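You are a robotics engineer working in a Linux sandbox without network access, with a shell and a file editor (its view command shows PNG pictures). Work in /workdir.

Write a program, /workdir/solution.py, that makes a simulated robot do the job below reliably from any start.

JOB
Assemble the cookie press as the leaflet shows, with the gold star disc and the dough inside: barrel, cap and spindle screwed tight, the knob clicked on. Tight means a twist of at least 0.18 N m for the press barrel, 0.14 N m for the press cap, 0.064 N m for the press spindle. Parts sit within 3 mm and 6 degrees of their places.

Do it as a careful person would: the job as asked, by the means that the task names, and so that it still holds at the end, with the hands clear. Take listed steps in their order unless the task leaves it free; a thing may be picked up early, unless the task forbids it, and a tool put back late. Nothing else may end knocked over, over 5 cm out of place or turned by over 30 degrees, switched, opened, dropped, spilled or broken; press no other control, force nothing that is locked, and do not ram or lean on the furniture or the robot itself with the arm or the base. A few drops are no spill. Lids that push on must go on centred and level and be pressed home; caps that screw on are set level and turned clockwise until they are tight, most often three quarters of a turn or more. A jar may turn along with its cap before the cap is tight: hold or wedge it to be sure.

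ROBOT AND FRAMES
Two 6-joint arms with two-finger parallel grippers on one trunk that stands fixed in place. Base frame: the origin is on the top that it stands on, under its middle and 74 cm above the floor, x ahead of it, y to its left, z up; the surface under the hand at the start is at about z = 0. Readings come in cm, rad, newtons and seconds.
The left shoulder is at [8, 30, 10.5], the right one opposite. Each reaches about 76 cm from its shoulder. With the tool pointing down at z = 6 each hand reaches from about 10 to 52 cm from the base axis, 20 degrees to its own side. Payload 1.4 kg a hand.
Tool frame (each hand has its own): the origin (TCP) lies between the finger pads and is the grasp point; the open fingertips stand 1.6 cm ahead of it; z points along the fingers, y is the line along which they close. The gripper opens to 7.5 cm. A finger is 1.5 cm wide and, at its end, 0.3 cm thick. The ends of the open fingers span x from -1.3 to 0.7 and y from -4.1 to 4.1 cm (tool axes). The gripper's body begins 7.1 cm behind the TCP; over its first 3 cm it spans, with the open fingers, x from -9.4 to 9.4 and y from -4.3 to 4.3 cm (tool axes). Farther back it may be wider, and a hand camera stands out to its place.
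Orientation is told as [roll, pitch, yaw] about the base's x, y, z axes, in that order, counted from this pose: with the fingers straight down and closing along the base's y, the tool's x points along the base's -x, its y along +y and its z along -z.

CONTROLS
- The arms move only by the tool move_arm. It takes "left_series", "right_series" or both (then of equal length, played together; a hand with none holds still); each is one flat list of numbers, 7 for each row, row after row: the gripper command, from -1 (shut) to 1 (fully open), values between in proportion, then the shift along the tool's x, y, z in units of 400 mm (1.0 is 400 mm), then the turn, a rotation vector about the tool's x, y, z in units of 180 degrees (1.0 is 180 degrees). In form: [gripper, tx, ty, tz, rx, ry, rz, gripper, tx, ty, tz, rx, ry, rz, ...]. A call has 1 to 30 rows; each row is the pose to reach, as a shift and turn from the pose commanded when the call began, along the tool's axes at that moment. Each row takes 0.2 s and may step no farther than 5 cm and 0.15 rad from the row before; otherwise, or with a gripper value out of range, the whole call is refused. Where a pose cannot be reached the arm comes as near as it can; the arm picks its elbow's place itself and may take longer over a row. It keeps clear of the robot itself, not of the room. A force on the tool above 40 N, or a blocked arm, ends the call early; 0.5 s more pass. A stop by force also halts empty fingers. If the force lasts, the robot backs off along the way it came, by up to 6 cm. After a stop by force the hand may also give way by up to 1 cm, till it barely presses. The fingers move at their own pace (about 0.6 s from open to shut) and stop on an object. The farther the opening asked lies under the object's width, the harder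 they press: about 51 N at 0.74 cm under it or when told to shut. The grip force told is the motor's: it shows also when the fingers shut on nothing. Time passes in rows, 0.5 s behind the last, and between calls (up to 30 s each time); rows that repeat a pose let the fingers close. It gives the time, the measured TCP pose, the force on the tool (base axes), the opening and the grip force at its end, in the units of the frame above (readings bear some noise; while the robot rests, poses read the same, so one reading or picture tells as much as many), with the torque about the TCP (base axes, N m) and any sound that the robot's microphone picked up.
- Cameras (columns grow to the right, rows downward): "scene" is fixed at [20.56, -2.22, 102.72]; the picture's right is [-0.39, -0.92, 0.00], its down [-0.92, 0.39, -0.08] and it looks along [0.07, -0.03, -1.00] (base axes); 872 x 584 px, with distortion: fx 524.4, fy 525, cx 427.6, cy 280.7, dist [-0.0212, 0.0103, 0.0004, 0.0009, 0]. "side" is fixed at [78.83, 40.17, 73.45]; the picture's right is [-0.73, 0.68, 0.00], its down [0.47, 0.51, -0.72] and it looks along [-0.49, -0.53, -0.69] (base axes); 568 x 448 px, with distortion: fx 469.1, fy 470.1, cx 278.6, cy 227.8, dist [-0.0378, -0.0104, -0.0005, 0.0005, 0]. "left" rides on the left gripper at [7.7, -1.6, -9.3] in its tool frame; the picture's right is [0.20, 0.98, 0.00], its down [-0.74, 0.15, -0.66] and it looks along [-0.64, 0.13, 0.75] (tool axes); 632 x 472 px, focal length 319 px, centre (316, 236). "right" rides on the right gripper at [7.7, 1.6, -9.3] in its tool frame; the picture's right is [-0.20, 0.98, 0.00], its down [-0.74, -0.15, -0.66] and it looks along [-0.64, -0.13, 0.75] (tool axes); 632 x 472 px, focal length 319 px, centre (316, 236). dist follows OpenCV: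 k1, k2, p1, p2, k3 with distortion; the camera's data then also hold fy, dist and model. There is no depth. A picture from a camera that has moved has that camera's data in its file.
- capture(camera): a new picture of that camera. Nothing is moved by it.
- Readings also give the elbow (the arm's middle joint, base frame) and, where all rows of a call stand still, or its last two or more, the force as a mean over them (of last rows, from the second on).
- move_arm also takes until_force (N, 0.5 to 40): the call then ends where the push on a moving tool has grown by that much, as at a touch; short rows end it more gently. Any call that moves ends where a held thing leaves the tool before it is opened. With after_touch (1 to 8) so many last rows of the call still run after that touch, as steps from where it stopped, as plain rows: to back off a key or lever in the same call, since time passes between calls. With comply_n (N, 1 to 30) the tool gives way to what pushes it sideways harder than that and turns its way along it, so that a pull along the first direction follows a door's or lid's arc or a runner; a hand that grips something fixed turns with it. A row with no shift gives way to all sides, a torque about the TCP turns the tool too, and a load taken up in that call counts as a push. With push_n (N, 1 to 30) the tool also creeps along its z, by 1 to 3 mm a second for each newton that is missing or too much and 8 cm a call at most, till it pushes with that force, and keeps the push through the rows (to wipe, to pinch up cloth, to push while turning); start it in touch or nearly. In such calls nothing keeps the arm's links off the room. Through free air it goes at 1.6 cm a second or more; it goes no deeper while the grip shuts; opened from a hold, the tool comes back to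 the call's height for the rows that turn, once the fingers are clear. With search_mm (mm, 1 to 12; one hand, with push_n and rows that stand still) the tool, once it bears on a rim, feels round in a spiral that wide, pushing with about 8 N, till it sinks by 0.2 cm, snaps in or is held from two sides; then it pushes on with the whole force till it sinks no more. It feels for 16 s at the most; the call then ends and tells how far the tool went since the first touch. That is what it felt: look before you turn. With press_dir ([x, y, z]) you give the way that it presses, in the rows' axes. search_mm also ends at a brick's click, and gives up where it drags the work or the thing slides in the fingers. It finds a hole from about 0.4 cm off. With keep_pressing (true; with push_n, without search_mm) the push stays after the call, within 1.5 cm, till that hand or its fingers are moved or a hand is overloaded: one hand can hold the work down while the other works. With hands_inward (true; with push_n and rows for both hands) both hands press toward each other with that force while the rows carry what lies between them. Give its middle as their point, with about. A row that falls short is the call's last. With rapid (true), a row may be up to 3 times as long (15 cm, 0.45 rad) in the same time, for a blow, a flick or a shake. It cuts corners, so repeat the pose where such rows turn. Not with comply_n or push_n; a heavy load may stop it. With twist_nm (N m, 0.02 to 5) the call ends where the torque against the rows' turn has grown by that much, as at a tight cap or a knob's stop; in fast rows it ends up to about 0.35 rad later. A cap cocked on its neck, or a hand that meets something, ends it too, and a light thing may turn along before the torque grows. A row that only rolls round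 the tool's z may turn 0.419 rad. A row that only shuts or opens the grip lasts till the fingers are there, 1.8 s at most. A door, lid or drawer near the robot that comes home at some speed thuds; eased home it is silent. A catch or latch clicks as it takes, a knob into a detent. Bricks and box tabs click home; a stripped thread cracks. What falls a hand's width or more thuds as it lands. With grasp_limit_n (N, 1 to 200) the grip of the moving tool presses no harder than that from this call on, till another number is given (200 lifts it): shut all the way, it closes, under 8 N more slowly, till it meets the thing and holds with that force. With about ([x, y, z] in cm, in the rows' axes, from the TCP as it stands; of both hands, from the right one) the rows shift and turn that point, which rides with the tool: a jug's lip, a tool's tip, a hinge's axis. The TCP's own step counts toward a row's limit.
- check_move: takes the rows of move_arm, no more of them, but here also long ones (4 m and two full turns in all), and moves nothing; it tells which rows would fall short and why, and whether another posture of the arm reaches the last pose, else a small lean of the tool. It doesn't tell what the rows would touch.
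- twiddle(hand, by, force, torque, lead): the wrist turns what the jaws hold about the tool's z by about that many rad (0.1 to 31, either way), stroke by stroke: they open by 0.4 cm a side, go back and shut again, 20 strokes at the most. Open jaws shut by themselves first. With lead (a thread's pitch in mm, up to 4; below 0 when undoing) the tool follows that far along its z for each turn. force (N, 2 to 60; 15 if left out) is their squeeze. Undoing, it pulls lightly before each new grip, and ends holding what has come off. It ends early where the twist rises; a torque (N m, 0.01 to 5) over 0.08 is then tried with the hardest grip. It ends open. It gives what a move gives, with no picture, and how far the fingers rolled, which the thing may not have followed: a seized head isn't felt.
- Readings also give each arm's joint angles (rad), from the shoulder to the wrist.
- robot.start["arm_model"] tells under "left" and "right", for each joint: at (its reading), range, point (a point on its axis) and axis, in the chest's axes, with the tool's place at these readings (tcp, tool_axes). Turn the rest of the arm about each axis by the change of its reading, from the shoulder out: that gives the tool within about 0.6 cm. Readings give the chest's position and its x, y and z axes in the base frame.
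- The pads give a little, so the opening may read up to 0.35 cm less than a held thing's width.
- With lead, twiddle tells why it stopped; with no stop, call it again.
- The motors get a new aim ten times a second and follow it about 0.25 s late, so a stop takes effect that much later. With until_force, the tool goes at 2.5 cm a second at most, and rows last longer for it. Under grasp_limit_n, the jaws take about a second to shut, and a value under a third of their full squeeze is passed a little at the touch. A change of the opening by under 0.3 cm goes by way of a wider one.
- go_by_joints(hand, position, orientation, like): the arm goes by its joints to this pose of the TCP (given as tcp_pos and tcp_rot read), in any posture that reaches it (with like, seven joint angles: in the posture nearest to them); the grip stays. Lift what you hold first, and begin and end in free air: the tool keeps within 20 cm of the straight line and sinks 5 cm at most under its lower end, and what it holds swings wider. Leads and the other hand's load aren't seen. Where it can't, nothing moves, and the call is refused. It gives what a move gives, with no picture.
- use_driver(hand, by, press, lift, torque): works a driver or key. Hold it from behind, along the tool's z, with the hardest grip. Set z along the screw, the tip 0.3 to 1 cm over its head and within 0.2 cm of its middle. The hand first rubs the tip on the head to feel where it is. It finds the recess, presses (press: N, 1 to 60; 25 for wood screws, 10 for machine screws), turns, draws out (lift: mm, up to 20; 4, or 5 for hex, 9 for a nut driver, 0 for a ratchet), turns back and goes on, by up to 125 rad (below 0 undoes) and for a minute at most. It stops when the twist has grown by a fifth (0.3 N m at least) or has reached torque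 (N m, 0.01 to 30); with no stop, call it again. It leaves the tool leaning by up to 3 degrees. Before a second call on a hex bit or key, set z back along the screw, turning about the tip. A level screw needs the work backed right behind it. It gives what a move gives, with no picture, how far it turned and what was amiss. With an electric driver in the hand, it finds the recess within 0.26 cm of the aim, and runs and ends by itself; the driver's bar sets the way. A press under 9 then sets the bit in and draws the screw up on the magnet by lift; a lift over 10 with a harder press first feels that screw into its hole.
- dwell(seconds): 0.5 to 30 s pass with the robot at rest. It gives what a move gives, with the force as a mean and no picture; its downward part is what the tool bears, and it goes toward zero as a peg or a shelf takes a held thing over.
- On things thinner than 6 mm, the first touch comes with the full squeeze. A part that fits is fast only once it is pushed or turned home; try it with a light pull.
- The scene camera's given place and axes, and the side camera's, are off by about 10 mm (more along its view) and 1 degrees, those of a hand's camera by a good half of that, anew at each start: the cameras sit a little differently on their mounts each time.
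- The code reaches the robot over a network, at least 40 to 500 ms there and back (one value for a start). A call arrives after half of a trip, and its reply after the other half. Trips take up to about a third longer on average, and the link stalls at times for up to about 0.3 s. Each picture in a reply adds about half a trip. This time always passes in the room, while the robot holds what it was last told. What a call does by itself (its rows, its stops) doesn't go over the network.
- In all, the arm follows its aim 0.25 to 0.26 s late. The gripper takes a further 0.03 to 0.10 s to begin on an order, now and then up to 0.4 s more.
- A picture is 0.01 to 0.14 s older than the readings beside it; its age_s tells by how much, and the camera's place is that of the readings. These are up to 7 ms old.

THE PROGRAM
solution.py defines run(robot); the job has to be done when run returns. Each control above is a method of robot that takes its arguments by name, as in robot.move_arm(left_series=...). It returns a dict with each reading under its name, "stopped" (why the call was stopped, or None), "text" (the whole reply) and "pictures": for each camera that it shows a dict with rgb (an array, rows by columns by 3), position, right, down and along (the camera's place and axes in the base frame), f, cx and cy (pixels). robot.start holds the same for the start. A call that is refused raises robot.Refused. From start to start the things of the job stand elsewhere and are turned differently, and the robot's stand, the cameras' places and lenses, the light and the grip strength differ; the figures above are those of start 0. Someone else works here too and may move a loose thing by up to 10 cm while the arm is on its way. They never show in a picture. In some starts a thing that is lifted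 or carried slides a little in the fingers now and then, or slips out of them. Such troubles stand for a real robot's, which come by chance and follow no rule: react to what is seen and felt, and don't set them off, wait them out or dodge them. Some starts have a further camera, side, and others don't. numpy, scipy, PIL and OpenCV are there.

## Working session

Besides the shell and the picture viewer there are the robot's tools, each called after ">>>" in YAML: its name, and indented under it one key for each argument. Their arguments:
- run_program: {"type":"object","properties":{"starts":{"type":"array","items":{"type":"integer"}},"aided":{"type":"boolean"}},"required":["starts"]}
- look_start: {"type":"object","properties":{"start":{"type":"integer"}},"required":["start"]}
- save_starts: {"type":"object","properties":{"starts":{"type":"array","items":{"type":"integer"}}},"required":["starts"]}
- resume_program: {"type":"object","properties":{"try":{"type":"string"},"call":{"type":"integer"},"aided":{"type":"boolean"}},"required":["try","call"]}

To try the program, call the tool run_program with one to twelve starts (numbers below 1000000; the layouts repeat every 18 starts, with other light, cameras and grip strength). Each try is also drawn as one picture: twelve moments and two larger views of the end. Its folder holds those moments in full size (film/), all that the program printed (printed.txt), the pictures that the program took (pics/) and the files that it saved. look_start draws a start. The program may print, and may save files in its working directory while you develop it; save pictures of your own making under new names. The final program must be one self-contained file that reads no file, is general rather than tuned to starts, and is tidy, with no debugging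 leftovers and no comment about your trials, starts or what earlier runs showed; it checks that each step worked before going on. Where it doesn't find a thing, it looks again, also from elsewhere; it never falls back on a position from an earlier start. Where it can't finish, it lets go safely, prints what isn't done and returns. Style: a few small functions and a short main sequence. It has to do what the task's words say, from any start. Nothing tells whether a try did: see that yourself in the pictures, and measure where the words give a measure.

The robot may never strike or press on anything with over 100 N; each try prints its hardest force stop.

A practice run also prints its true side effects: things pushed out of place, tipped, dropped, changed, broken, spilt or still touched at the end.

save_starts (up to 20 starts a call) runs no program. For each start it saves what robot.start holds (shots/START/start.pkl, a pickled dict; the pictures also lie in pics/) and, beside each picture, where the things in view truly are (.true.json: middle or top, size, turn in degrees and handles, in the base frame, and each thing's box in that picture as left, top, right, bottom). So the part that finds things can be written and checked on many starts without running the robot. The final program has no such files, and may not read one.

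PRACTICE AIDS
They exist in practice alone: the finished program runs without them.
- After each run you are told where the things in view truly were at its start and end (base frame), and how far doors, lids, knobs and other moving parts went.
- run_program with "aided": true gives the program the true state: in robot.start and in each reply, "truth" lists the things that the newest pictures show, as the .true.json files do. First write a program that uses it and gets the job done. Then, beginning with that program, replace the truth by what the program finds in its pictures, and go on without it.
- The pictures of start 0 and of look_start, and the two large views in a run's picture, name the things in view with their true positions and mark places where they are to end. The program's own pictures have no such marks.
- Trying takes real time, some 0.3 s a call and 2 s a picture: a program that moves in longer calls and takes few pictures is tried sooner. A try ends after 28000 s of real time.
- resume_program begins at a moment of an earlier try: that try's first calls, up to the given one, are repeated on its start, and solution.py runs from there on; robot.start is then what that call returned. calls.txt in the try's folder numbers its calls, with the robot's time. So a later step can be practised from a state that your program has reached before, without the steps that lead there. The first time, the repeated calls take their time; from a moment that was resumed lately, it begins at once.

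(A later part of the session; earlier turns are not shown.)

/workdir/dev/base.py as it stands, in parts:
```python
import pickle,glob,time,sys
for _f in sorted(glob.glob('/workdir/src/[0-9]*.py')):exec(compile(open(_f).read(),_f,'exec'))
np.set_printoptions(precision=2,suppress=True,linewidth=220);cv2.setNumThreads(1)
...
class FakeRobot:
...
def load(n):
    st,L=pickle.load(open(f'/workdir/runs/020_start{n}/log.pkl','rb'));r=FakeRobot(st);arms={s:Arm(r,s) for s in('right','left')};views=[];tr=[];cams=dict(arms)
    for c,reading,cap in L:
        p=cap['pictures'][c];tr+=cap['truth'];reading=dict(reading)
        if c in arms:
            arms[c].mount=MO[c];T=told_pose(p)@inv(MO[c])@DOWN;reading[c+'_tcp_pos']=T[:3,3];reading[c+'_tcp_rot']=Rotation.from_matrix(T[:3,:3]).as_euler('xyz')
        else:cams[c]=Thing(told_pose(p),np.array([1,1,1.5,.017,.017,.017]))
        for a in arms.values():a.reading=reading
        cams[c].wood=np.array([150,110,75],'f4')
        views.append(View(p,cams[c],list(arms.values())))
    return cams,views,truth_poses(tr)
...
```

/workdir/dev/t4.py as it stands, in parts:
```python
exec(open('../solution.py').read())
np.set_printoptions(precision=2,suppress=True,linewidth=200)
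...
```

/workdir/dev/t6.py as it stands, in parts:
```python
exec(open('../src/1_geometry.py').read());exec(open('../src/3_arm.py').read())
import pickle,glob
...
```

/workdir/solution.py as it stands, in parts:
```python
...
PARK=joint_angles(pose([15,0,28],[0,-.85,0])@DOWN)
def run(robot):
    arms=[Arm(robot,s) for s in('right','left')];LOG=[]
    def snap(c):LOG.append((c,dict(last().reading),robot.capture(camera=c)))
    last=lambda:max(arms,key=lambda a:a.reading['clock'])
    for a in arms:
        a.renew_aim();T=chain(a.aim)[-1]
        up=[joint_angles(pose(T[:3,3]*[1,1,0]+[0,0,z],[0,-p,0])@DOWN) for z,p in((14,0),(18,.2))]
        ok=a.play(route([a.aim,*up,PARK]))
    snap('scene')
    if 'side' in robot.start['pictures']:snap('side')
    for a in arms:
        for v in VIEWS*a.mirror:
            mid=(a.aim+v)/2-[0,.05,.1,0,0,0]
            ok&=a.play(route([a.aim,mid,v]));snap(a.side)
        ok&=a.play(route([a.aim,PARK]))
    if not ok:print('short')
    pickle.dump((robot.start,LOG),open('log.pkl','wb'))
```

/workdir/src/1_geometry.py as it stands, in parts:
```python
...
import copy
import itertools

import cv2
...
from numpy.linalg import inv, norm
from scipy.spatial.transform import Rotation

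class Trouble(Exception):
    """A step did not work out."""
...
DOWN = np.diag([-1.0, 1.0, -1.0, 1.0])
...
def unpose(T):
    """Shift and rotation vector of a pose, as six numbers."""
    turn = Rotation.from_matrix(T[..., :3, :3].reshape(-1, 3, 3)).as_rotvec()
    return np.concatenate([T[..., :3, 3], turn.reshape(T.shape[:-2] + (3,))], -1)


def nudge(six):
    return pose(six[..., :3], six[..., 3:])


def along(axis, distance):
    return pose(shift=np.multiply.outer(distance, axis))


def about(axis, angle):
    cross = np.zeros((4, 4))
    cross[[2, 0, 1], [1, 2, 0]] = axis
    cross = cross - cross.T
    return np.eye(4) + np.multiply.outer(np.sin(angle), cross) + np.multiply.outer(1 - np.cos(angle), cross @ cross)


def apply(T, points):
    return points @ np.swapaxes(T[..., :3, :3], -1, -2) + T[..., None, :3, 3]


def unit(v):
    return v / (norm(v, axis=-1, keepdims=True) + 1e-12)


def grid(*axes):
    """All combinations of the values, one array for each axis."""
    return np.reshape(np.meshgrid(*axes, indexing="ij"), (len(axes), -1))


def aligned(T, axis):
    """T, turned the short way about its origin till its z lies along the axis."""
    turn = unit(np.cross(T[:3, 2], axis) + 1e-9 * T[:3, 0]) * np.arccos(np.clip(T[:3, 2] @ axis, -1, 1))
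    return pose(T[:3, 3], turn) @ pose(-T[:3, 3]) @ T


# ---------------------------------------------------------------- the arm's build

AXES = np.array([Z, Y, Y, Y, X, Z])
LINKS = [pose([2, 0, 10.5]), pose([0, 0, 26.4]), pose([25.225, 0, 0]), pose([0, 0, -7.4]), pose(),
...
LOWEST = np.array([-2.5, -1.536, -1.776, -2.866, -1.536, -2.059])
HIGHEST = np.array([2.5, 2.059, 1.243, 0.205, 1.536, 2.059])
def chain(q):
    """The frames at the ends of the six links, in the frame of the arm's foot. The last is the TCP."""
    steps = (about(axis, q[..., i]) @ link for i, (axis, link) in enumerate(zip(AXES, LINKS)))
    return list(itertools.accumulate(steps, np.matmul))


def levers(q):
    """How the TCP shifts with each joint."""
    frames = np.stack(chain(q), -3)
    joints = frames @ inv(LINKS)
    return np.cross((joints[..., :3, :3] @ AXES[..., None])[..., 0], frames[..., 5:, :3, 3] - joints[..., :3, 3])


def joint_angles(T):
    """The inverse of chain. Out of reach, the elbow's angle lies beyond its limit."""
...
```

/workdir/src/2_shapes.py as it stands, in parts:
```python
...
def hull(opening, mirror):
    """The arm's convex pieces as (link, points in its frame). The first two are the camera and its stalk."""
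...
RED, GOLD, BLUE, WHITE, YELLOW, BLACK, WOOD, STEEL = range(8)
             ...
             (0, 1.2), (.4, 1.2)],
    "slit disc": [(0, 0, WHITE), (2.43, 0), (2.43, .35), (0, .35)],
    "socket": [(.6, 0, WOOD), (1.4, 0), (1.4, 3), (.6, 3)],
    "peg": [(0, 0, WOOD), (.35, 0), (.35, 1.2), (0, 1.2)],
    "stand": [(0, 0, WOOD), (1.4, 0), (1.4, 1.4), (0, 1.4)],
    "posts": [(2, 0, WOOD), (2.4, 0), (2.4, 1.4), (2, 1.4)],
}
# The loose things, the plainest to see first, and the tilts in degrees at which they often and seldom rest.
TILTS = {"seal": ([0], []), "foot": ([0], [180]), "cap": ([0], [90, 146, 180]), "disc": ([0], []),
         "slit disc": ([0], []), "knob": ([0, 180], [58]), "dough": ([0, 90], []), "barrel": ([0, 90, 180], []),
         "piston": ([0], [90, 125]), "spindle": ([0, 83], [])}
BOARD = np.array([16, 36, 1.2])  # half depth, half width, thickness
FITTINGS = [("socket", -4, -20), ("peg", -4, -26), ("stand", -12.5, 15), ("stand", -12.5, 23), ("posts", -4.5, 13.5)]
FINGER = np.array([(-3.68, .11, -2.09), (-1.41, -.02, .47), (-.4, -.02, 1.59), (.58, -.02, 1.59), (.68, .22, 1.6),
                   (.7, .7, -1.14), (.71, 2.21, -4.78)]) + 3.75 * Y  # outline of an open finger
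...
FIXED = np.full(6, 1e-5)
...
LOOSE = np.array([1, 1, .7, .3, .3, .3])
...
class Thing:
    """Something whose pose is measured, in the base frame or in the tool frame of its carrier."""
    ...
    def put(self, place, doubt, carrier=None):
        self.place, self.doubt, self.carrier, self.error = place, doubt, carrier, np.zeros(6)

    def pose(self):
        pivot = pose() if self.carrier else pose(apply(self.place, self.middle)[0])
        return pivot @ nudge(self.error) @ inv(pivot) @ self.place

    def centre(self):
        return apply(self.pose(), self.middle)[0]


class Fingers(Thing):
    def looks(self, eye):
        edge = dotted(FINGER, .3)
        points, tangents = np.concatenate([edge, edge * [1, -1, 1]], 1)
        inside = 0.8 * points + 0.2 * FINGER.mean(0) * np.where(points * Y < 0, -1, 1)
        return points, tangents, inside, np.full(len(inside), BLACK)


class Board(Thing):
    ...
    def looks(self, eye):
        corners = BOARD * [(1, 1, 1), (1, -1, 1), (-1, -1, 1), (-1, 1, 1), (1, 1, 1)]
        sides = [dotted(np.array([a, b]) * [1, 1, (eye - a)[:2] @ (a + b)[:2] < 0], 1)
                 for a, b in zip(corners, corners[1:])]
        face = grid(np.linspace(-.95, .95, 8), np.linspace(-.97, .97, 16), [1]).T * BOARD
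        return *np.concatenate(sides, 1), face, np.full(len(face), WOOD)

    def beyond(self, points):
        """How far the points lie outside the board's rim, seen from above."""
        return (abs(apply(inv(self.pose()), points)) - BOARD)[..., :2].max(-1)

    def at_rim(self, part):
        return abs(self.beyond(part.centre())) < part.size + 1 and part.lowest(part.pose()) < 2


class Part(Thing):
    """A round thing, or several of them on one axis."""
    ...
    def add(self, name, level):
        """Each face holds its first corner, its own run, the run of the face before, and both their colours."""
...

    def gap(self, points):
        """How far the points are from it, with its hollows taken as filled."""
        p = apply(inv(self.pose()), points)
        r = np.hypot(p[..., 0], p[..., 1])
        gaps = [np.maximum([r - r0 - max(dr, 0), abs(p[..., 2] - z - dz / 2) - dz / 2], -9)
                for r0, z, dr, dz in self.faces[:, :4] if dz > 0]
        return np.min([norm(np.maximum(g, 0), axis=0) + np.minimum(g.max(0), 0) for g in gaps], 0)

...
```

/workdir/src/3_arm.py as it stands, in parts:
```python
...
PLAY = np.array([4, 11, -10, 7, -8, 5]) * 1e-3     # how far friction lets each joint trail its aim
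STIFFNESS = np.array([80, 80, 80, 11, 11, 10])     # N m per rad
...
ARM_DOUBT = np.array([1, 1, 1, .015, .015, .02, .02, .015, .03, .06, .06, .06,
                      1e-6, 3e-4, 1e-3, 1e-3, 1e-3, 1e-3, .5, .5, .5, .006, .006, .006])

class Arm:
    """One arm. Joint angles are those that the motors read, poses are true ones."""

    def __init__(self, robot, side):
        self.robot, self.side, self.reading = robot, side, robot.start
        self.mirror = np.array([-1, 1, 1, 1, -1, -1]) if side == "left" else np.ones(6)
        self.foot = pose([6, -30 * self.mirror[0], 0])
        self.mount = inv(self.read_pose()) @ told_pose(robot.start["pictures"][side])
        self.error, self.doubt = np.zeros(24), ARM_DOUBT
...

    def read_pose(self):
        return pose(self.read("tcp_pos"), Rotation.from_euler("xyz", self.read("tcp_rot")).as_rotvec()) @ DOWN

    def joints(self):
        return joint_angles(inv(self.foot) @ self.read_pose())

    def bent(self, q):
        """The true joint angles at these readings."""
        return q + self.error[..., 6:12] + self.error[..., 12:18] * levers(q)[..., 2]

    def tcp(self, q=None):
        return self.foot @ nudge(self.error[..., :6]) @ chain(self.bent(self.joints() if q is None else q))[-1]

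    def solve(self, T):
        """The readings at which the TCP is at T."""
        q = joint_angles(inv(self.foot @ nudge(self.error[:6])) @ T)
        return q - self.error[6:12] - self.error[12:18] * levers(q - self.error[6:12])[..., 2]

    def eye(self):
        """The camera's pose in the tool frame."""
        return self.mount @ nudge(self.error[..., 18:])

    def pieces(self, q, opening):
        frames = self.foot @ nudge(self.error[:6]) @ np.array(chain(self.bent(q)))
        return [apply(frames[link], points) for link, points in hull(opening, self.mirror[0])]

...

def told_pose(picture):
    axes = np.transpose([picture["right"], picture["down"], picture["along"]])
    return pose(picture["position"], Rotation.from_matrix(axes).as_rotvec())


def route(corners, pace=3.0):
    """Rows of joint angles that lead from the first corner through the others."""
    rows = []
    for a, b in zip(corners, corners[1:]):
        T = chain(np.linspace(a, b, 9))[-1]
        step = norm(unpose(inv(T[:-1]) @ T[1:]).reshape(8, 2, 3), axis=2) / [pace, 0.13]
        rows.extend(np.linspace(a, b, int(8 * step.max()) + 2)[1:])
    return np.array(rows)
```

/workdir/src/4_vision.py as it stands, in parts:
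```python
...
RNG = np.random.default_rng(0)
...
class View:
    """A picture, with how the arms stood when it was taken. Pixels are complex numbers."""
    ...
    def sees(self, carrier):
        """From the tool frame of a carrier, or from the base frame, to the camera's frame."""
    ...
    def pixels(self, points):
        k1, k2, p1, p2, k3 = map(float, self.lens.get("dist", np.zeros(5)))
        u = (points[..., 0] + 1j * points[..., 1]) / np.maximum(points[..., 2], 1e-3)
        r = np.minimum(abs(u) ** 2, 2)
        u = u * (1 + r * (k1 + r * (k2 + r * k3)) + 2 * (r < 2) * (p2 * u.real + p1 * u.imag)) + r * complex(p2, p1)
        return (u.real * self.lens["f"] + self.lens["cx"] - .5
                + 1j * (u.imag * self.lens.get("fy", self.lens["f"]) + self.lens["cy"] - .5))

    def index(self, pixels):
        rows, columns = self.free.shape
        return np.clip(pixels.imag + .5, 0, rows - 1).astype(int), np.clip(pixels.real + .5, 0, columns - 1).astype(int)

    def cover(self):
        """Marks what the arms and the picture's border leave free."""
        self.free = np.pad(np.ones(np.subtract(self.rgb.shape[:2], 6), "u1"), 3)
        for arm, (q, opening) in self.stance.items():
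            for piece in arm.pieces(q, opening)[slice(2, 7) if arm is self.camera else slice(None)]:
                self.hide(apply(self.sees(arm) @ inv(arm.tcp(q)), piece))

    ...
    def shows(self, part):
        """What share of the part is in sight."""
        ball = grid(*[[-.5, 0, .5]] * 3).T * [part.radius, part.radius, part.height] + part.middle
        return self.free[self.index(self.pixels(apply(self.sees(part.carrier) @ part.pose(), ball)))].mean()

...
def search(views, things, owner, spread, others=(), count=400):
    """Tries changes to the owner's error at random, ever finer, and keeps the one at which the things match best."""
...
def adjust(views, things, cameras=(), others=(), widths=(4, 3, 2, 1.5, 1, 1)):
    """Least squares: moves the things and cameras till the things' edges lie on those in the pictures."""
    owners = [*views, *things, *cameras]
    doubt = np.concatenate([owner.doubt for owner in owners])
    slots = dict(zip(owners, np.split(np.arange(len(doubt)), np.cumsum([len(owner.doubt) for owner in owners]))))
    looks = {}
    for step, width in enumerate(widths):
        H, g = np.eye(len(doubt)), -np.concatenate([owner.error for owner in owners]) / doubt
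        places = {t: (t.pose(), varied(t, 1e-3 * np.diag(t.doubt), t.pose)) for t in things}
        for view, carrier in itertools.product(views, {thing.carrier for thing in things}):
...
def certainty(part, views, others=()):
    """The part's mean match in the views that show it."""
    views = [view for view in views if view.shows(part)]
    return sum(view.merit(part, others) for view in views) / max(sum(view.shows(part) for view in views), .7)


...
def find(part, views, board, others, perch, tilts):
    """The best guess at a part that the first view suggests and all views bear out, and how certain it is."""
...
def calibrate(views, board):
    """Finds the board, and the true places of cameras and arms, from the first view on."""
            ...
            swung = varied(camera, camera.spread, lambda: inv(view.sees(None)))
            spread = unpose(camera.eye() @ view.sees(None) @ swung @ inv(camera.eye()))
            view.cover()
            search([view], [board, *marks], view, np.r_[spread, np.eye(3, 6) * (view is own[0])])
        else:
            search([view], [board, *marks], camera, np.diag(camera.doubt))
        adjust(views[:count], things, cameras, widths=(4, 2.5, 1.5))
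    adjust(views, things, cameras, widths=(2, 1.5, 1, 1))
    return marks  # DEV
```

View /workdir/v/m.png

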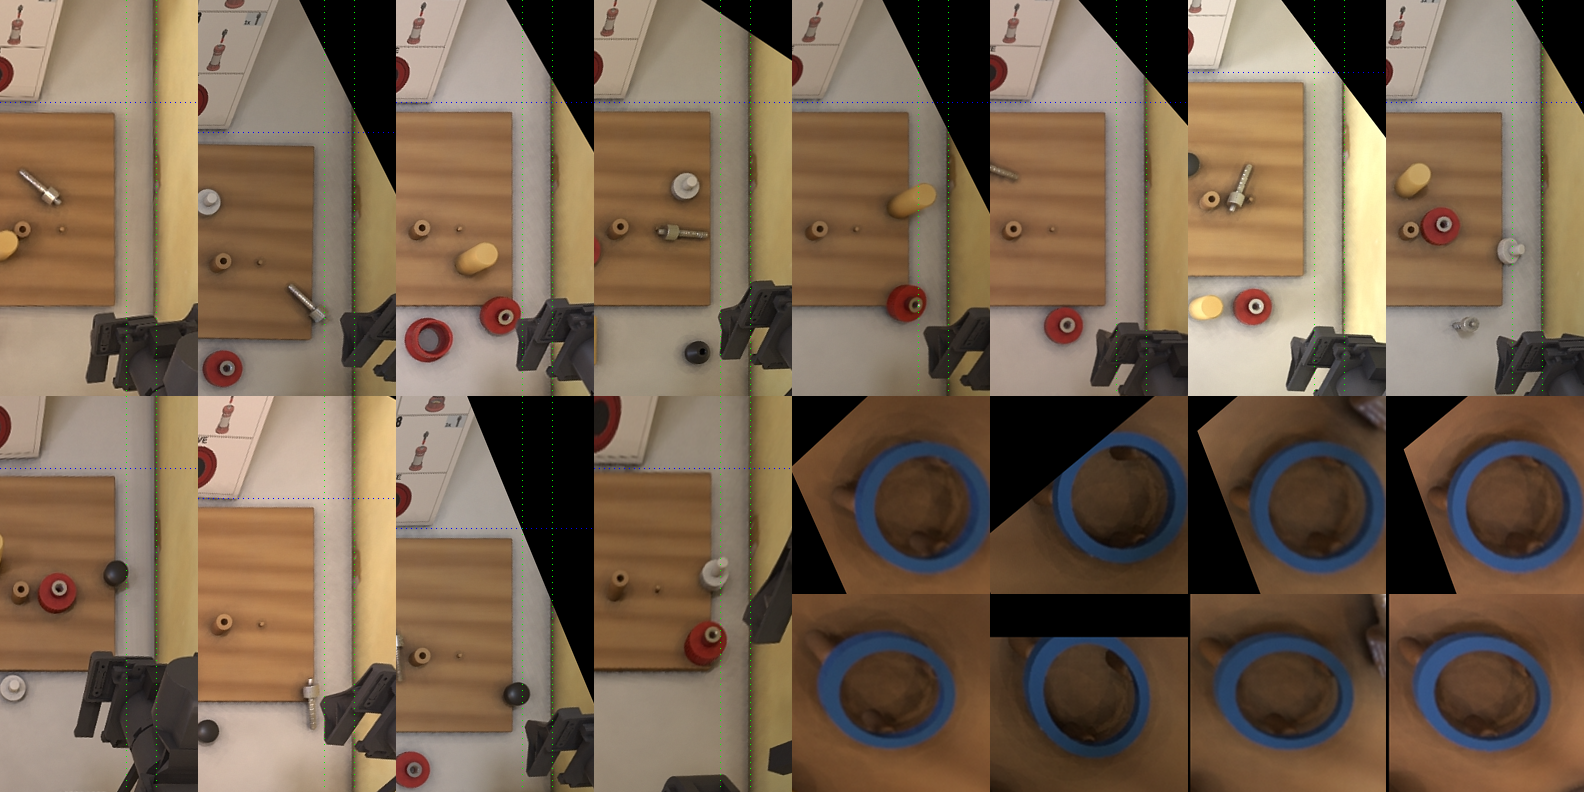

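```bash
cd /workdir && tail -4 /tmp/t11.out; python3 - <<'E'
s=open('src/1_geometry.py').read()
s=s.replace("import itertools\n","import functools\nimport itertools\nfrom collections import namedtuple\n").replace("from scipy.spatial.transform","from scipy.spatial import ConvexHull\nfrom scipy.spatial.transform")
s=s.replace('''

# ---------------------------------------------------------------- the arm's build''','''

def line(first, last, pace):
    """Poses that lead straight from the first to the last."""
    step = unpose(inv(first) @ last)
    count = int(max(norm(step[:3]) / pace, norm(step[3:]) / .09)) + 1
    return first @ nudge(np.outer(np.arange(1, count + 1) / count, step))


# ---------------------------------------------------------------- the arm's build''')
open('src/1_geometry.py','w').write(s)

s=open('src/2_shapes.py').read()
s=s.replace('''    "peg": [(0, 0, WOOD), (.35, 0), (.35, 1.2), (0, 1.2)],
''','''    "peg": [(0, 0, WOOD), (.4, 0), (.4, 1.4), (0, 1.4)],
''').replace('''    "posts": [(2, 0, WOOD), (2.4, 0), (2.4, 1.4), (2, 1.4)],
''','')
s=s.replace('''("stand", -12.5, 23), ("posts", -4.5, 13.5)]''','''("stand", -12.5, 23),
            ("peg", -4.5, 15.7), ("peg", -6.4, 12.4), ("peg", -2.6, 12.4)]''')
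s=s.replace('''    def centre(self):
        return apply(self.pose(), self.middle)[0]
''','''    def world(self):
        return self.carrier.tcp() @ self.pose() if self.carrier else self.pose()

    def centre(self):
        return apply(self.world(), self.middle)[0]


class Lump(Thing):
    """A convex obstacle."""

    def __init__(self, points):
        super().__init__(pose(), FIXED)
        self.middle, self.planes = points.mean(0), np.unique(ConvexHull(points).equations.round(3), axis=0)
        self.size = norm(points - self.middle, axis=1).max()

    def gap(self, points):
        return (points @ self.planes[:, :3].T + self.planes[:, 3]).max(-1)
''')
s=s.replace("p = apply(inv(self.pose()), points)\n        r =","p = apply(inv(self.world()), points)\n        r =")
s=s.replace("np.maximum([r - r0 - max(dr, 0), abs(p[..., 2] - z - dz / 2) - dz / 2], -9)","np.array([r - r0 - max(dr, 0), abs(p[..., 2] - z - dz / 2) - dz / 2])")
s=s.replace('''    def gap(self, points):
        """How far''','''    def skin(self):
        """Points all over it."""
        rings = [(r + s * dr, 0, z + s * dz) for r, z, dr, dz in self.faces[:, :4] if dz > 0
                 for s in np.linspace(0, 1, int(dz / 2) + 2)]
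        return apply(about(Z, np.arange(10) * np.pi / 5), np.array(rings)).reshape(-1, 3)

    def gap(self, points):
        """How far''')
open('src/2_shapes.py','w').write(s)

s=open('src/3_arm.py').read()
a=s.index('class Arm:');b=s.index('    def read_pose')
s=s[:a]+'''class Link:
    """The robot and its latest readings."""

    def __init__(self, robot):
        self.robot, self.reading = robot, robot.start

    def do(self, control, **arguments):
        self.reading = getattr(self.robot, control)(**arguments)


class Arm:
    """One arm. Joint angles are those that the motors read, poses are true ones."""

    def __init__(self, link, name):
        self.link, self.name = link, name
        self.mirror = np.array([-1, 1, 1, 1, -1, -1]) if name == "left" else np.ones(6)
        self.foot = pose([6, -30 * self.mirror[0], 0])
        self.error, self.doubt, self.mount = np.zeros(24), ARM_DOUBT, None
        self.aim, self.aim_known, self.bias = self.joints(), False, np.array([0, -2, -2, 0, 0, 0]) * 1e-3
        self.opening, self.held = 7.5, None

    def read(self, name):
        return np.array(self.link.reading[f"{self.name}_{name}"])

'''+s[b:]
a=s.index('    def pieces');b=s.index('def told_pose')
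s=s[:a]+'''    def frames(self, q):
        return self.foot @ nudge(self.error[:6]) @ np.array(chain(self.bent(q)))

    def pieces(self, q, opening):
        frames = self.frames(q)
        return [apply(frames[link], points) for link, points in hull(opening, self.mirror[0])]

    def play(self, rows, **options):
        """Aims at the rows of joint angles in turn. Tells whether all of them ran."""
        for part in np.array_split(np.clip(rows, LOWEST + .003, HIGHEST - .003), (len(rows) + 20) // 21):
            steps = unpose(inv(chain(self.aim)[-1]) @ chain(part)[-1]) / np.repeat([40, np.pi], 3)
            series = np.insert(steps, 0, self.opening / 3.75 - 1, axis=1).ravel().tolist()
            self.link.do("move_arm", **{f"{self.name}_series": series}, **options)
            self.aim = part[-1]
            if self.link.reading["stopped"] or "out of reach" in self.link.reading["text"]:
                self.aim, self.aim_known = self.joints(), False
                return False
        return True

    def move(self, rows, **options):
        if not self.play(rows, **options):
            raise Trouble(f"the {self.name} arm was stopped: {self.link.reading['stopped'] or 'out of reach'}")

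    def renew_aim(self):
        """Rows count from the robot's own aim, which is not told: this sets it."""
        T = self.foot @ chain(self.aim)[-1] @ DOWN
        self.link.do("go_by_joints", hand=self.name, position=T[:3, 3].tolist(),
                     orientation=Rotation.from_matrix(T[:3, :3]).as_euler("xyz").tolist())
        self.aim_known = True

    def rows(self, poses, push=(0, 0, 0), hum=1.3):
        """Rows that lead through the poses while the tool pushes. A fine shaking keeps the joints from sticking."""
        q = self.solve(poses)
        if (q < LOWEST - .3).any():
            raise Trouble(f"the {self.name} arm does not reach there")
        q = q + self.bias + (levers(q) @ np.reshape(push, (-1, 3, 1)))[..., 0] / 100 / STIFFNESS
        q = route([self.aim, *np.clip(q, LOWEST, HIGHEST)], 2, .1)
        return np.r_[q + hum * np.outer((-1) ** np.arange(len(q)), PLAY), q[-1:]]

    def glide(self, T, pace=1.0):
        self.move(self.rows(line(self.tcp(), T, pace)))

    def settle(self, T):
        """Comes to rest at a pose close by, as exactly as it can."""
        goal, fading = self.solve(T), np.r_[np.linspace(2.4, .5, 12) * (-1) ** np.arange(12), 0]
        for _ in range(3):
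            self.move(np.r_[self.rows(line(self.tcp(), T, .8)), goal + self.bias + np.outer(fading, PLAY)])
            miss = goal - self.joints()
            self.bias = np.clip(self.bias + .7 * miss, -.012, .012)
            if norm(miss @ levers(goal)) < .07:
                break

    def grip(self, opening, force=200):
        self.opening = opening
        self.move([self.aim], grasp_limit_n=force)


'''+s[b:]
s=s.replace("def route(corners, pace=3.0):","def route(corners, pace=3.0, turn=.13):").replace("[pace, 0.13]","[pace, turn]")
open('src/3_arm.py','w').write(s)
s=open('src/4_vision.py').read()
s=s.replace("    return marks  # DEV\n","")
open('src/4_vision.py','w').write(s)
s=open('dev/base.py').read()
s=s.replace("r=FakeRobot(st);","r=Link(FakeRobot(st));").replace("        for a in arms.values():a.reading=reading\n","        r.reading=reading\n")
open('dev/base.py','w').write(s)
E
cat > src/5_bench.py <<'E'


# ---------------------------------------------------------------- knowing the bench

PARK = joint_angles(pose([15, 0, 28], [0, -.85, 0]) @ DOWN)
# Postures of the right arm, high over the bench and unlike each other, from which its camera looks around.
OUTLOOKS = np.array([[1, .1, -.4, .1, -.3, -.7], [.5, .4, -.9, .1, .1, -1.9], [.1, 0, 0, -.3, .7, -1.2],
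                     [.1, -.1, -.1, 0, .5, 1.1], [.3, -.2, .2, -.8, .6, 1.9], [1.4, .3, -.4, .1, -.6, 1.6],
                     [1.3, -.2, .2, -.7, -.7, 1.6], [.15, -.9, .4, -.2, .4, .7]])
MARGINS = [.4, .8, .1, .1, .4, .4, .6, 1, 1.5, 2, 2, .3]  # around each of the arm's pieces, and around its load
TABLE_END = 42.5                                          # from the board's middle to the wall
STILL = np.array([.3, .3, .05, .004, .004, .05])
HELD = np.array([.4, .04, .4, .02, .15, .02])


class Bench:
    """Where everything is, and how the arms get about between it."""

    def __init__(self, robot):
        self.link, self.board = Link(robot), Board()
        self.arms = [Arm(self.link, "right"), Arm(self.link, "left")]
        self.fixed = []
        for name in ("scene", "side"):
            if name in robot.start["pictures"]:
                self.fixed.append(Thing(told_pose(robot.start["pictures"][name]), np.repeat([1.3, .017], 3)))
                self.fixed[-1].name = name
        self.parts, self.fittings, self.lost = {}, [], set()

    def other(self, arm):
        return self.arms[arm is self.arms[0]]

    def look(self, *cameras):
        self.link.do("dwell", seconds=.5)
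        views = []
        for camera in cameras:
            picture = self.link.robot.capture(camera=camera.name)["pictures"][camera.name]
            if camera in self.arms and camera.mount is None:
                camera.mount = inv(camera.read_pose()) @ told_pose(picture)
            views.append(View(picture, camera, self.arms))
        return views

    def survey(self):
        """Lifts the arms clear, looks all around, learns the errors of arms and cameras, and finds the parts."""
        for arm in self.arms:
            arm.renew_aim()
            x, y, _ = chain(arm.aim)[-1][:3, 3]
            arm.move(route([arm.aim, *joint_angles(pose([(x, y, 14), (x, y, 18)], [0 * Y, -.2 * Y]) @ DOWN), PARK]))
        views = self.look(*self.fixed)
        for arm in self.arms:
            for q in OUTLOOKS * arm.mirror:
                arm.move(route([arm.aim, (arm.aim + q) / 2 - [0, .05, .1, 0, 0, 0], q]))
                views += self.look(arm)
            arm.move(route([arm.aim, PARK]))
        self.fixed[0].wood = np.float32([150, 110, 75])
        calibrate(views, self.board)
        self.fittings = [Part(name, self.board.pose() @ pose([x, y, BOARD[2]])) for name, x, y in FITTINGS]
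        self.parts, self.lost = {name: Part(name) for name in TILTS}, set(TILTS)
        for view in views:
            view.cover()
        self.seek(views, 1)

    def seek(self, views, breadth):
        """Looks for the lost parts in the first view, resting in their usual ways or, with breadth 2, in any."""
        for name in sorted(self.lost, key=list(TILTS).index):
            part, known = self.parts[name], [p for n, p in self.parts.items() if n not in self.lost]
            merit, guess = max((find(part, views, self.board, known, perch, sum(TILTS[name][:breadth], []))
                                for perch in {part.perch(), part.perch() * (breadth == 1)}), key=lambda f: f[0])
            note('seek', name, merit, guess.centre(), guess.pose()[:3, 2])  # DEV
            if merit > (.68 if name in ("spindle", "knob") else .48):
                part.put(guess.pose(), guess.doubt)
                self.lost.remove(name)

    def take_stock(self):
        """With the arms out of the way, checks where the parts are, and looks for those that have moved."""
        for arm in self.arms:
            self.travel(arm, PARK)
        views = self.look(*self.fixed)
        for name, part in self.parts.items():
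            if not part.carrier and views[0].shows(part) > .7 and self.refit(views, copy.copy(part)) < .35:
                self.lost.add(name)
        for outlooks in OUTLOOKS[:2], OUTLOOKS[[3, 7]]:
            if self.lost:
                for arm in self.arms:
                    for q in [] if arm.held else outlooks * arm.mirror:
                        self.travel(arm, q)
                        views += self.look(arm)
                    self.travel(arm, PARK)
                self.seek(views, 2)
        for first in range(1, len(views)):
            self.seek(views[first:] + views[:first], 2)
        if self.lost - {"slit disc"}:
            raise Trouble("I can't find the " + " and the ".join(sorted(self.lost)))

    def refit(self, views, *parts, doubt=None):
        """Corrects the poses of parts that are about where they were thought to be. Gives the least certainty."""
        before, others = [part.pose() for part in parts], [p for n, p in self.parts.items() if n not in self.lost]
        others = [other for other in others if other.name not in [part.name for part in parts]] + list(parts)
        for part, T in zip(parts, before):
            usual = HELD if part.carrier else LOOSE / 5 if self.board.at_rim(part) else STILL
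            part.put(T, usual if doubt is None or part is not parts[0] else doubt, part.carrier)
            search(views, [part], part, np.diag(part.doubt), others, 150)
        adjust(views, parts, others=others)
        for part, T in zip(parts, before):
            unspun = aligned(pose(part.pose()[:3, 3] - T[:3, 3]) @ T, part.pose()[:3, 2])
            part.put(unspun, part.doubt, part.carrier)
        return min(certainty(part, views, others) for part in parts)

    def room(self, points, obstacles):
        """How far the points are from table, board, wall, leaflet, camera pole and the obstacles."""
        x, y, z = np.moveaxis(apply(inv(self.board.pose()), points), -1, 0)
        room = np.min([z, np.maximum(self.board.beyond(points), z - BOARD[2]), y + TABLE_END,
                       .8 * (BOARD[0] + 1.5 - x) + .45 * z, norm(points[..., :2], axis=-1) - 5.5], 0)
        for thing in obstacles:
            near = norm(points - thing.centre(), axis=-1) < thing.size + 8
            if near.any():
                room[near] = np.minimum(room[near], thing.gap(points[near]))
        return room

    def obstacles(self, *ignored):
        return [part for part in (*self.parts.values(), *self.fittings)
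                if part not in ignored and part.name not in self.lost]

    def clearance(self, arm, q, opening, ignored=()):
        """How much room the arm has to spare in each of these postures."""
        other, frames, pieces = self.other(arm), arm.frames(q), arm.pieces(q, opening)
        if arm.held and arm.held not in ignored:
            pieces.append(apply(frames[5] @ arm.held.pose(), arm.held.skin()))
        lumps = [] if other in ignored else [Lump(p) for p in other.pieces(other.joints(), other.read("width"))]
        room = self.room(np.hstack(pieces), self.obstacles(arm.held, *ignored) + lumps)
        room -= np.repeat(MARGINS[:len(pieces)], [piece.shape[1] for piece in pieces])
        hand, own = np.hstack(pieces[:8] + pieces[11:]), []
        for frame, length, radius in (frames[0] @ along(X, -1.5), 10.5, 6.5), (frames[1], 26.4, 5.5):
            p = apply(inv(frame), hand)
            own.append(norm(p - np.clip(p * Z, -length, 0), axis=2).min(1) - radius)
        return np.min([room.min(1), *own], 0)

    def cost(self, arm, poses, opening, ignored=()):
        """How awkward each tool pose is: infinite where it is out of reach or too close to something."""
        q = arm.solve(poses)
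        slack = np.minimum(q - LOWEST, HIGHEST - q).min(-1) - .04
        room = np.zeros_like(slack)
        if (slack > 0).any():
            room[slack > 0] = self.clearance(arm, q[slack > 0], opening, ignored)
        return np.where(room > 0, 2 * np.exp(-abs(room) / .8) + np.exp(-abs(slack) / .12), np.inf)

    def travel(self, arm, goal):
        """Takes the arm to these joint angles by the shortest way that it finds clear."""
        ends, opening = np.array([arm.joints(), np.clip(goal, LOWEST, HIGHEST)]), arm.read("width")
        if abs(ends[0] - ends[1]).max() < .03:
            return
        spots, spare = arm.tcp(ends)[:, None, :3, 3], self.clearance(arm, ends, opening)[:, None]

        def stops(q):
            raised = arm.solve(along(Z, np.array([0, 3, 7, 12, 18])) @ arm.tcp(q))
            tucked = q + (PARK - q) * [0, 1, 1, 1, 1, 0] * np.c_[[.25, .6, 1]]
            found = np.r_[raised[raised[:, 2] > LOWEST[2]], tucked, np.r_[tucked, tucked] + RNG.normal(0, .25, (6, 6))]
            return map(tuple, np.clip(found, LOWEST, HIGHEST))

        @functools.cache
        def width(a, b):
            """The least room on the way from a to b, apart from what the two ends force on it."""
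            q = route(np.array([a, b]), 2, .15)
            room = self.clearance(arm, q, opening)
            return room[room < (spare + .3 * norm(arm.tcp(q)[:, :3, 3] - spots, axis=2)).min(0) - .2].min(initial=9)

        ways = sorted(itertools.product([tuple(ends[0])], stops(ends[0]), stops(ends[1]), [tuple(ends[1])]),
                      key=lambda way: norm(np.diff(way, axis=0) * [3, 3, 3, 2, 2, 1], axis=1).sum())
        for wanted, way in itertools.product((2.5, 1, min(.2, spare.min() - .1)), ways):
            if all(width(way[i], way[i + 1]) > wanted for i in (0, 2, 1)):
                if not arm.aim_known:
                    arm.renew_aim()
                return arm.move(route([arm.aim, *np.array(way[1:]) + arm.bias]))
        raise Trouble(f"the {arm.name} arm has no clear way")

    def watch(self, arm, point, slopes, ignored=()):
        """Brings the hand's camera to look down at a point at one of the slopes, across the other hand's view."""
        other = self.other(arm)
        bearing, slope, away, roll = grid(np.arange(0, 6.2, .26), slopes, [19, 23, 28], np.arange(0, 6.2, .78))
        rays = pose(point) @ about(Z, bearing) @ about(Y, slope + np.pi / 2)
        poses = rays @ along(Z, -away) @ about(Z, roll) @ about(X, -.3) @ inv(arm.eye())
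        lumps = [Lump(piece) for piece in other.pieces(other.joints(), other.read("width"))]
        sight = self.room(apply(rays, np.outer(-np.arange(4, 19), Z)), lumps + self.obstacles(*ignored)).min(1)
        across = abs(np.cross(rays[:, :3, 2], unit(point - (other.tcp() @ other.eye())[:3, 3]))[:, 2])
        wish = away / 12 - 2 * across + 3 * np.exp(-sight.clip(0) / 1.5) + abs(slope - slopes[0])
        cost = wish + 3 * self.cost(arm, poses, 7.5)
        if cost.min() == np.inf:
            raise Trouble(f"the {arm.name} hand can't get a look")
        self.travel(arm, arm.solve(poses[cost.argmin()]))
        if arm.opening < 7.5:
            arm.grip(7.5)

    def free_spots(self, part, arm):
        """Upright poses for the part on the bare table or board, handy for the arm, the best first."""
        spots = grid(np.arange(14, 40), np.arange(-16, 17), [5]).T
        rim = self.board.beyond(spots)
        space = np.min([thing.gap(spots - 2.5 * Z) for thing in self.obstacles(part)], 0) - part.radius
        reach = [norm(spots - a.foot[:3, 3], axis=1) for a in (arm, self.other(arm))]
        cost = 6 * np.exp(-space / 3.5) + abs(reach[0] - 27) / 4 + abs(reach[1] - 41) / 10
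        spots[:, 2] = BOARD[2] * (rim < 0)
        return [pose(spots[i]) for i in cost.argsort() if abs(rim[i]) > part.radius + 1.5 and space[i] > 1.5]
E
cat > src/6_skills.py <<'E'


# ---------------------------------------------------------------- handling parts

# Where the pads meet a part, how far ahead of the TCP that is, how wide it is there, and how far the tool may lean.
Grasp = namedtuple("Grasp", "height depth width leans")
LEANS = (0, 15, -15, 25, -30, 35, 50, 65, 80, 95)
GRASPS = {"foot": [Grasp(2.4, .75, 6, LEANS[:7])],
          "disc": [Grasp(.17, 1.3, 4.86, (0,))],
          "seal": [Grasp(.2, 1.3, 4.88, (0,))],
          "barrel": [Grasp(9.7, .2, 4.94, LEANS), Grasp(7, .3, 4.94, LEANS[6:])],
          "dough": [Grasp(7.1, .7, 3.7, LEANS)],
          "piston": [Grasp(2.45, .75, 1.58, LEANS[:7]), Grasp(.7, 1.15, 4.2, LEANS)],
          "cap": [Grasp(1, .9, 5.9, LEANS), Grasp(2.5, 1.1, 2.4, LEANS[:7])],
          "spindle": [Grasp(6.5, .85, 2.33, LEANS)],
          "knob": [Grasp(1.9, .7, 3.74, LEANS + (150, 180, 210))]}
SQUEEZE = {"foot": 25, "disc": 15, "seal": 15, "barrel": 35, "dough": 10, "piston": 20, "cap": 25, "spindle": 30,
           "knob": 40}
# Heights of a part's underside in the press: where it is let go, and where it belongs.
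LEVELS = {"disc": (3.7, 1.2), "seal": (3.7, 1.57), "barrel": (2.9, 2), "dough": (7.4, 2), "piston": (11.6, 10),
          "cap": (12.5, 11.6), "spindle": (14.45, 13.3), "knob": (21.3, 20.7)}
AROUND = about(Z, -np.arange(36) * np.pi / 18)  # clockwise, seen from above
BACK = along(Z, -4.5)
Plan = namedtuple("Plan", "cost arm grasp tool")


def tools(grasp, lean):
    """Poses of the tool on all sides of a part, in the part's frame."""
    return along(Z, grasp.height) @ AROUND @ about(Y, -np.radians(lean)) @ DOWN @ along(Z, -grasp.depth)


def gape(width):
    return min(width + 1.8, 7.5)


def grasp_costs(bench, arm, part, place, tool, width, ignored=()):
    """What it costs to come to the part at this place with the tool so, or to leave it there."""
    hand = np.vstack([points for _, points in hull(gape(width), arm.mirror[0])[:7]])
    if part.gap(apply(part.world() @ tool[0], hand)).min() < .05:
        return np.full(len(tool), np.inf)
    return bench.cost(arm, place @ np.array([tool, tool @ BACK]), gape(width), (part, *ignored)).mean(0)


def setting_costs(bench, arm, part, target, rise, tool, width):
    """What it costs to lower the part onto the target from so far above, and to let go."""
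    ignored = part, bench.other(arm)
    poses = np.array([target @ tool, along(Z, rise) @ target @ tool, target @ tool @ BACK])
    return bench.cost(arm, poses, width + .8, ignored).mean(0)


def plan_fetch(bench, part, target, rise):
    """The best way to take a part such that the same grip can set it on the target."""
    plans = [Plan(np.inf, None, None, None)]
    for arm, (rank, grasp) in itertools.product(bench.arms, enumerate(GRASPS[part.name])):
        for lean in () if arm.held else grasp.leans:
            tool = tools(grasp, lean)
            cost = grasp_costs(bench, arm, part, part.world(), tool, grasp.width) + RNG.uniform(0, .1, len(tool))
            if cost.min() < np.inf:
                cost += setting_costs(bench, arm, part, target, rise, tool, grasp.width).min()
                plans.append(Plan(cost.min() + rank + abs(lean) / 50, arm, grasp, tool[cost.argmin()]))
                note('plan', arm.name, rank, lean, plans[-1].cost, level=2)  # DEV
    return min(plans, key=lambda plan: plan.cost)


def close_on(bench, part, plan, force):
    """Brings the hand to a part, looks at it from close by, and closes the fingers on it."""
    arm = plan.arm
    arm.grip(gape(plan.grasp.width))
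    bench.travel(arm, arm.solve(part.world() @ plan.tool @ BACK))
    if bench.refit(bench.look(arm), part) < .3:
        raise Trouble(f"the {part.name} is not where I saw it")
    arm.glide(part.world() @ plan.tool @ along(Z, -3))
    arm.settle(part.world() @ plan.tool)
    arm.grip(0, force)
    if not -.45 < arm.read("width") - plan.grasp.width < .2:
        arm.grip(gape(plan.grasp.width))
        raise Trouble(f"the fingers missed the {part.name}")


def pick_up(bench, part, plan):
    arm, giver = plan.arm, part.carrier
    close_on(bench, part, plan, SQUEEZE[part.name])
    held = inv(arm.tcp()) @ part.world() @ along(Z, plan.grasp.height)
    held = aligned(along(Y, -held[1, 3]) @ held, unit(held[:3, 2] * [1, 0, 1]))
    part.put(held @ along(Z, -plan.grasp.height), HELD, arm)
    arm.held = part
    if giver:
        giver.held = None
        let_go(giver)
    else:
        arm.glide(along(Z, 2) @ arm.tcp())
    if bench.refit(bench.look(arm), part) < .25:
        raise Trouble(f"I don't see the {part.name} in the hand")


def let_go(arm):
    """Opens the fingers a little and draws them back."""
    if arm.held:
        arm.held.put(arm.held.world(), LOOSE)
    arm.held = None
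    arm.grip(min(arm.read("width") + 1.1, 7.5))
    arm.glide(arm.tcp() @ BACK)


def carry_over(bench, arm, target, rise):
    """Carries the held part to above the target. Gives the turn about its axis with which it arrives."""
    part = arm.held
    cost = setting_costs(bench, arm, part, target, rise, AROUND @ inv(part.pose()), arm.read("width"))
    if cost.min() == np.inf:
        raise Trouble(f"the {part.name} can't be set there as it is held")
    spin = AROUND[cost.argmin()]
    bench.travel(arm, arm.solve(along(Z, rise) @ target @ spin @ inv(part.pose())))
    return spin


def lower(arm, T, force=3):
    """Lowers the tool to T, ends with a light push, and relaxes where it has got to."""
    way = line(arm.tcp(), T, .25 if arm.tcp()[2, 3] - T[2, 3] < 3 else .5)
    push = np.outer(np.r_[np.zeros(len(way)), np.ones(4)], -force * Z)
    arm.move(arm.rows(np.r_[way, [T] * 4], push))
    arm.glide(arm.tcp())


def stand_up(bench, part, arm):
    """Stands a part upright on a free spot that is handy for the arm."""
    for spot in bench.free_spots(part, arm)[:60:12]:
        if not part.carrier and (plan := plan_fetch(bench, part, spot, 2)).arm:
            pick_up(bench, part, plan)
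        if hand := part.carrier:
            spin = carry_over(bench, hand, spot, 2)
            bench.refit(bench.look(hand), part)
            lower(hand, spot @ spin @ inv(part.pose()))
            let_go(hand)
            part.put(pose([*part.pose()[:2, 3], spot[2, 3]]), STILL)
            if bench.refit(bench.look(hand), part) < .3:
                raise Trouble(f"the {part.name} does not stand where I put it")
            return
    raise Trouble(f"I find no way to take the {part.name}")


def offset(part, press):
    """How far a part's underside is off the press's axis, at which level it is, and how far it tilts."""
    T = inv(press.world()) @ part.world()
    return norm(T[:2, 3]), T[2, 3], np.arccos(min(T[2, 2], 1))


def insert(bench, part):
    """Fetches a part, lines it up over the press under the eyes of both hands, and lowers it in."""
    press, level = bench.parts["foot"], LEVELS[part.name][0]
    target, rise = press.pose() @ along(Z, level), press.height + 1.2 - level
    if not part.carrier:
        if not plan_fetch(bench, part, target, rise).arm:
            stand_up(bench, part, bench.arms[0])
            bench.take_stock()
        if not (plan := plan_fetch(bench, part, target, rise)).arm:
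            raise Trouble(f"I find no way to bring the {part.name} to the press")
        pick_up(bench, part, plan)
    arm, helper = part.carrier, bench.other(part.carrier)
    spin = carry_over(bench, arm, target, rise)
    bench.watch(helper, apply(press.pose(), (press.height + .5) * Z)[0], [.5, .3, .7, .9], (part, press))

    def tool(height):
        return press.pose() @ along(Z, height) @ spin @ inv(part.pose())

    for attempt in range(5):
        views = bench.look(arm, helper)
        views[1].doubt = views[1].doubt * 5
        press.put(pose([*press.pose()[:2, 3], BOARD[2] * (press.pose()[2, 3] > .6)]), STILL)
        if bench.refit(views, part, press) < .25:
            raise Trouble(f"I don't see the {part.name} over the press")
        note('align', np.array(offset(part, press)))  # DEV
        if attempt and offset(part, press)[0] < .05 + .02 * attempt:
            break
        arm.settle(tool(press.height + .55))
    lower(arm, tool(level), 3 * (part.name in ("barrel", "cap", "spindle", "knob")))
    note('lowered', np.array(offset(part, press)))  # DEV
    return arm
E
cat > dev/hooks.py <<'E'


# ---------------------------------------------------------------- DEV hooks
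import pickle,time,sys,traceback,zlib,base64
np.set_printoptions(precision=2,suppress=True,linewidth=220)
DEV={'t0':time.time(),'n':0,'pic':0,'log':[],'truth':{}}
def note(*a,level=1):
    s=' '.join(f'{x:.2f}' if isinstance(x,(float,np.floating)) else str(x) for x in a)
    with open('notes.txt','a') as f:f.write(f"{'  '*(level-1)}[{DEV['n']} {time.time()-DEV['t0']:.0f}s] {s}\n")
NAMES={'press foot ring':'foot','star disc':'disc','sealing ring':'seal','dough roll':'dough','press piston':'piston','press barrel':'barrel','press cap':'cap','press spindle':'spindle','press knob':'knob','slit disc':'slit disc'}
_do=Link.do
def do(self,control,**k):
    _do(self,control,**k);DEV['n']+=1;r=self.reading
    DEV['log'].append((DEV['n'],control,k,{a:b for a,b in r.items() if a!='pictures'}))
    odd={a[:60]:str(v)[:140] for a,v in r.items() if v and not a.startswith(('left_','right_','chest','truth','text','pict','clock','stopped ')) and 'allow a turn' not in a}
    if odd:note('ODD',odd)
Link.do=do
_look=Bench.look
def look(self,*c):
    v=_look(self,*c);DEV['n']+=len(c);return v
Bench.look=look
def truth(bench,*names):
    r=bench.link.robot.capture(camera='scene');DEV['n']+=1
    t={NAMES.get(x['name']):x for x in r.get('truth',[])}
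    note('TRUE',[(n,t[n]['centre'],t[n]['tilt'],t[n]['yaw']) for n in names if n in t])
def crop(v,t,things=(),size=300):
    T=v.sees(t.carrier)@t.pose();m=apply(T,t.middle);c=v.pixels(m)[0];r=(t.size+1.2)*v.lens['f']/m[0,2]*norm(m)/m[0,2];k=size/2/r
    im=cv2.warpAffine(v.lens['rgb'][...,::-1].copy(),np.array([[k,0,size/2-k*c.real],[0,k,size/2-k*c.imag]]),(size,size),flags=cv2.INTER_CUBIC)
    for x,col in zip(things,((0,255,0),(255,255,0),(255,0,255))):
        U=v.pixels(apply(v.sees(x.carrier)@x.pose(),v.looks(x,things)[0]))
        for u in (U[v.free[v.index(U)]>0]-c)*k:
            if abs(u)<size:cv2.circle(im,(round(u.real+size/2),round(u.imag+size/2)),1,col,-1)
    return im
_refit=Bench.refit
def refit(self,views,*parts,**k):
    b=[p.pose() for p in parts];m=_refit(self,views,*parts,**k);hand=views[0].camera in self.arms
    note('refit',m,*[f'{p.name} {(p.pose()-T)[:3,3]} ax {(p.pose()-T)[:3,2]}' for p,T in zip(parts,b)],level=1 if hand or m<.45 else 2)
    if hand:cv2.imwrite(f"fit_{DEV['n']:04d}_{parts[0].name}.jpg",np.hstack([crop(v,parts[0],parts) for v in views]))
    return m
Bench.refit=refit
_close=close_on
def close_on(bench,part,plan,force):
    note('close_on',part.name,plan.arm.name,plan.cost,'lean',np.degrees(np.arctan2(-plan.tool[2,0],-plan.tool[2,2])),'h',plan.grasp.height,part.centre())
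    try:_close(bench,part,plan,force)
    finally:note(' width',plan.arm.read('width'),'miss',(inv(part.world()@plan.tool)@plan.arm.tcp())[:3,3],'bias',plan.arm.bias*1000)
def save(bench,tag):
    r,bench.link.robot=bench.link.robot,None;rd=bench.link.reading;bench.link.reading={a:b for a,b in rd.items() if a!='pictures'}
    def enc(o):
        if isinstance(o,Arm):return ('arm',o.name)
        return o
    st={'n':DEV['n'],'reading':bench.link.reading,'lost':bench.lost,'board':vars(bench.board),'fixed':[vars(c) for c in bench.fixed],
        'arms':[{**vars(a),'link':None,'held':a.held and a.held.name} for a in bench.arms],'parts':{k:{**vars(p),'carrier':p.carrier and p.carrier.name} for k,p in bench.parts.items()}}
    pickle.dump(st,open(f'state_{tag}.pkl','wb'));bench.link.robot=r;bench.link.reading=rd;note('SAVED',tag)
def restore(robot,st):
    b=Bench.__new__(Bench);b.link=Link(robot);mk=lambda C,d:(lambda o:(vars(o).update(d),o)[1])(C.__new__(C))
    b.board=mk(Board,st['board']);b.fixed=[mk(Thing,d) for d in st['fixed']];b.arms=[mk(Arm,d) for d in st['arms']];b.parts={k:mk(Part,d) for k,d in st['parts'].items()};b.lost=set(st['lost'])
    b.fittings=[Part(name,b.board.pose()@pose([x,y,BOARD[2]])) for name,x,y in FITTINGS]
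    for a in b.arms:a.link=b.link;a.held=a.held and b.parts[a.held]
    for k,p in b.parts.items():
        p.carrier=p.carrier and b.arms[p.carrier=='left']
        if k!='foot':p.faces=np.zeros((0,8));p.add(k,0)
    if 'left_width' not in robot.start:b.link.reading=st['reading']
    return b
def begin(robot):
    """Bench after the survey: from a stored state where there is one."""
    S=pickle.loads(zlib.decompress(base64.b64decode(STATES)))
    if 'resume' in S:DEV['n']=S['resume']['n'];return restore(robot,S['resume'])
    key=tuple(np.round(robot.start['pictures']['scene']['position'],1))
    if key in S:
        b=restore(robot,S[key])
        for arm in b.arms:
            arm.aim=arm.joints();arm.renew_aim();x,y,_=chain(arm.aim)[-1][:3,3]
            arm.move(route([arm.aim,*joint_angles(pose([(x,y,14),(x,y,18)],[0*Y,-.2*Y])@DOWN),PARK]))
    else:b=Bench(robot);b.survey()
    save(b,'survey');return b
def run(robot):
    try:main(robot)
    except Exception:s=traceback.format_exc();note(s);print(s[-500:])
    finally:pickle.dump(DEV['log'],open('log.pkl','wb'));print('took',round(time.time()-DEV['t0']),'calls',DEV['n'])
E
cat > dev/build.py <<'E'
"""build.py main.py [state.pkl]: dev solution with hooks (+ stored surveys, or a state to resume from); build.py final"""
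import glob,sys,pickle,zlib,base64,numpy as np
src=''.join(open(f).read() for f in sorted(glob.glob('/workdir/src/[0-9]*.py')))
if sys.argv[1]=='final':out=''.join(l for l in src.splitlines(True) if '# DEV' not in l)
else:
    S={}
    if len(sys.argv)>2 and sys.argv[2]!='fresh':S['resume']=pickle.load(open(sys.argv[2],'rb'));print('resume at call',S['resume']['n'])
    elif len(sys.argv)==2:
        for f in sorted(glob.glob('/workdir/runs/*/state_survey.pkl')):
            st=pickle.load(open(f,'rb'))
            for d in st['arms']:d.pop('spread',0)
            S[tuple(np.round(st['fixed'][0]['place'][:3,3],1))]=st
    out=src.replace('def run(robot)','def real_run(robot)')+open('/workdir/dev/hooks.py').read()+open(sys.argv[1]).read()+f"\nSTATES={base64.b64encode(zlib.compress(pickle.dumps(S)))!r}\n"
compile(out,'solution.py','exec');open('/workdir/solution.py','w').write(out)
E
cat > dev/m1.py <<'E'
def main(robot):
    b=begin(robot);press=b.parts['foot']
    stand_up(b,press,b.arms[0]);truth(b,'foot')
    for name in('disc','seal','barrel'):
        b.take_stock();save(b,name);part=b.parts[name]
        arm=insert(b,part);truth(b,'foot',name);let_go(arm);truth(b,'foot',name)
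        if name!='barrel':press.add(name,LEVELS[name][1]);del b.parts[name]
    b.take_stock();b.link.do('dwell',seconds=.5);save(b,'end')
E
python3 dev/build.py dev/m1.py
```

```text
28 56s gauge [-0.75  0.42  0.   -0.    0.   -0.38] cam 0.17 0.34 ve 4.6 tcp [0.08 0.07] piston m0.62 e0.19 t2 31
26 61s gauge [-0.46 -0.14 -0.   -0.   -0.    0.05] cam 0.25 0.38 ve 4.6 tcp [0.26 0.15] 32
29 75s gauge [ 0.93  0.17 -0.    0.   -0.    0.24] cam 1.41 1.61 ve 4.9 tcp [1.36 0.57] seal m1.31 e0.36 t0 foot m1.09 e0.59 t1 disc m1.03 e0.37 t0 slit disc m1.20 e0.44 t0 barrel m0.86 e0.53 t1 29
30 75s gauge [ 0.01 -0.53  0.   -0.   -0.   -0.14] cam 0.17 0.53 ve 4.3 tcp [0.12 0.07] 28
```

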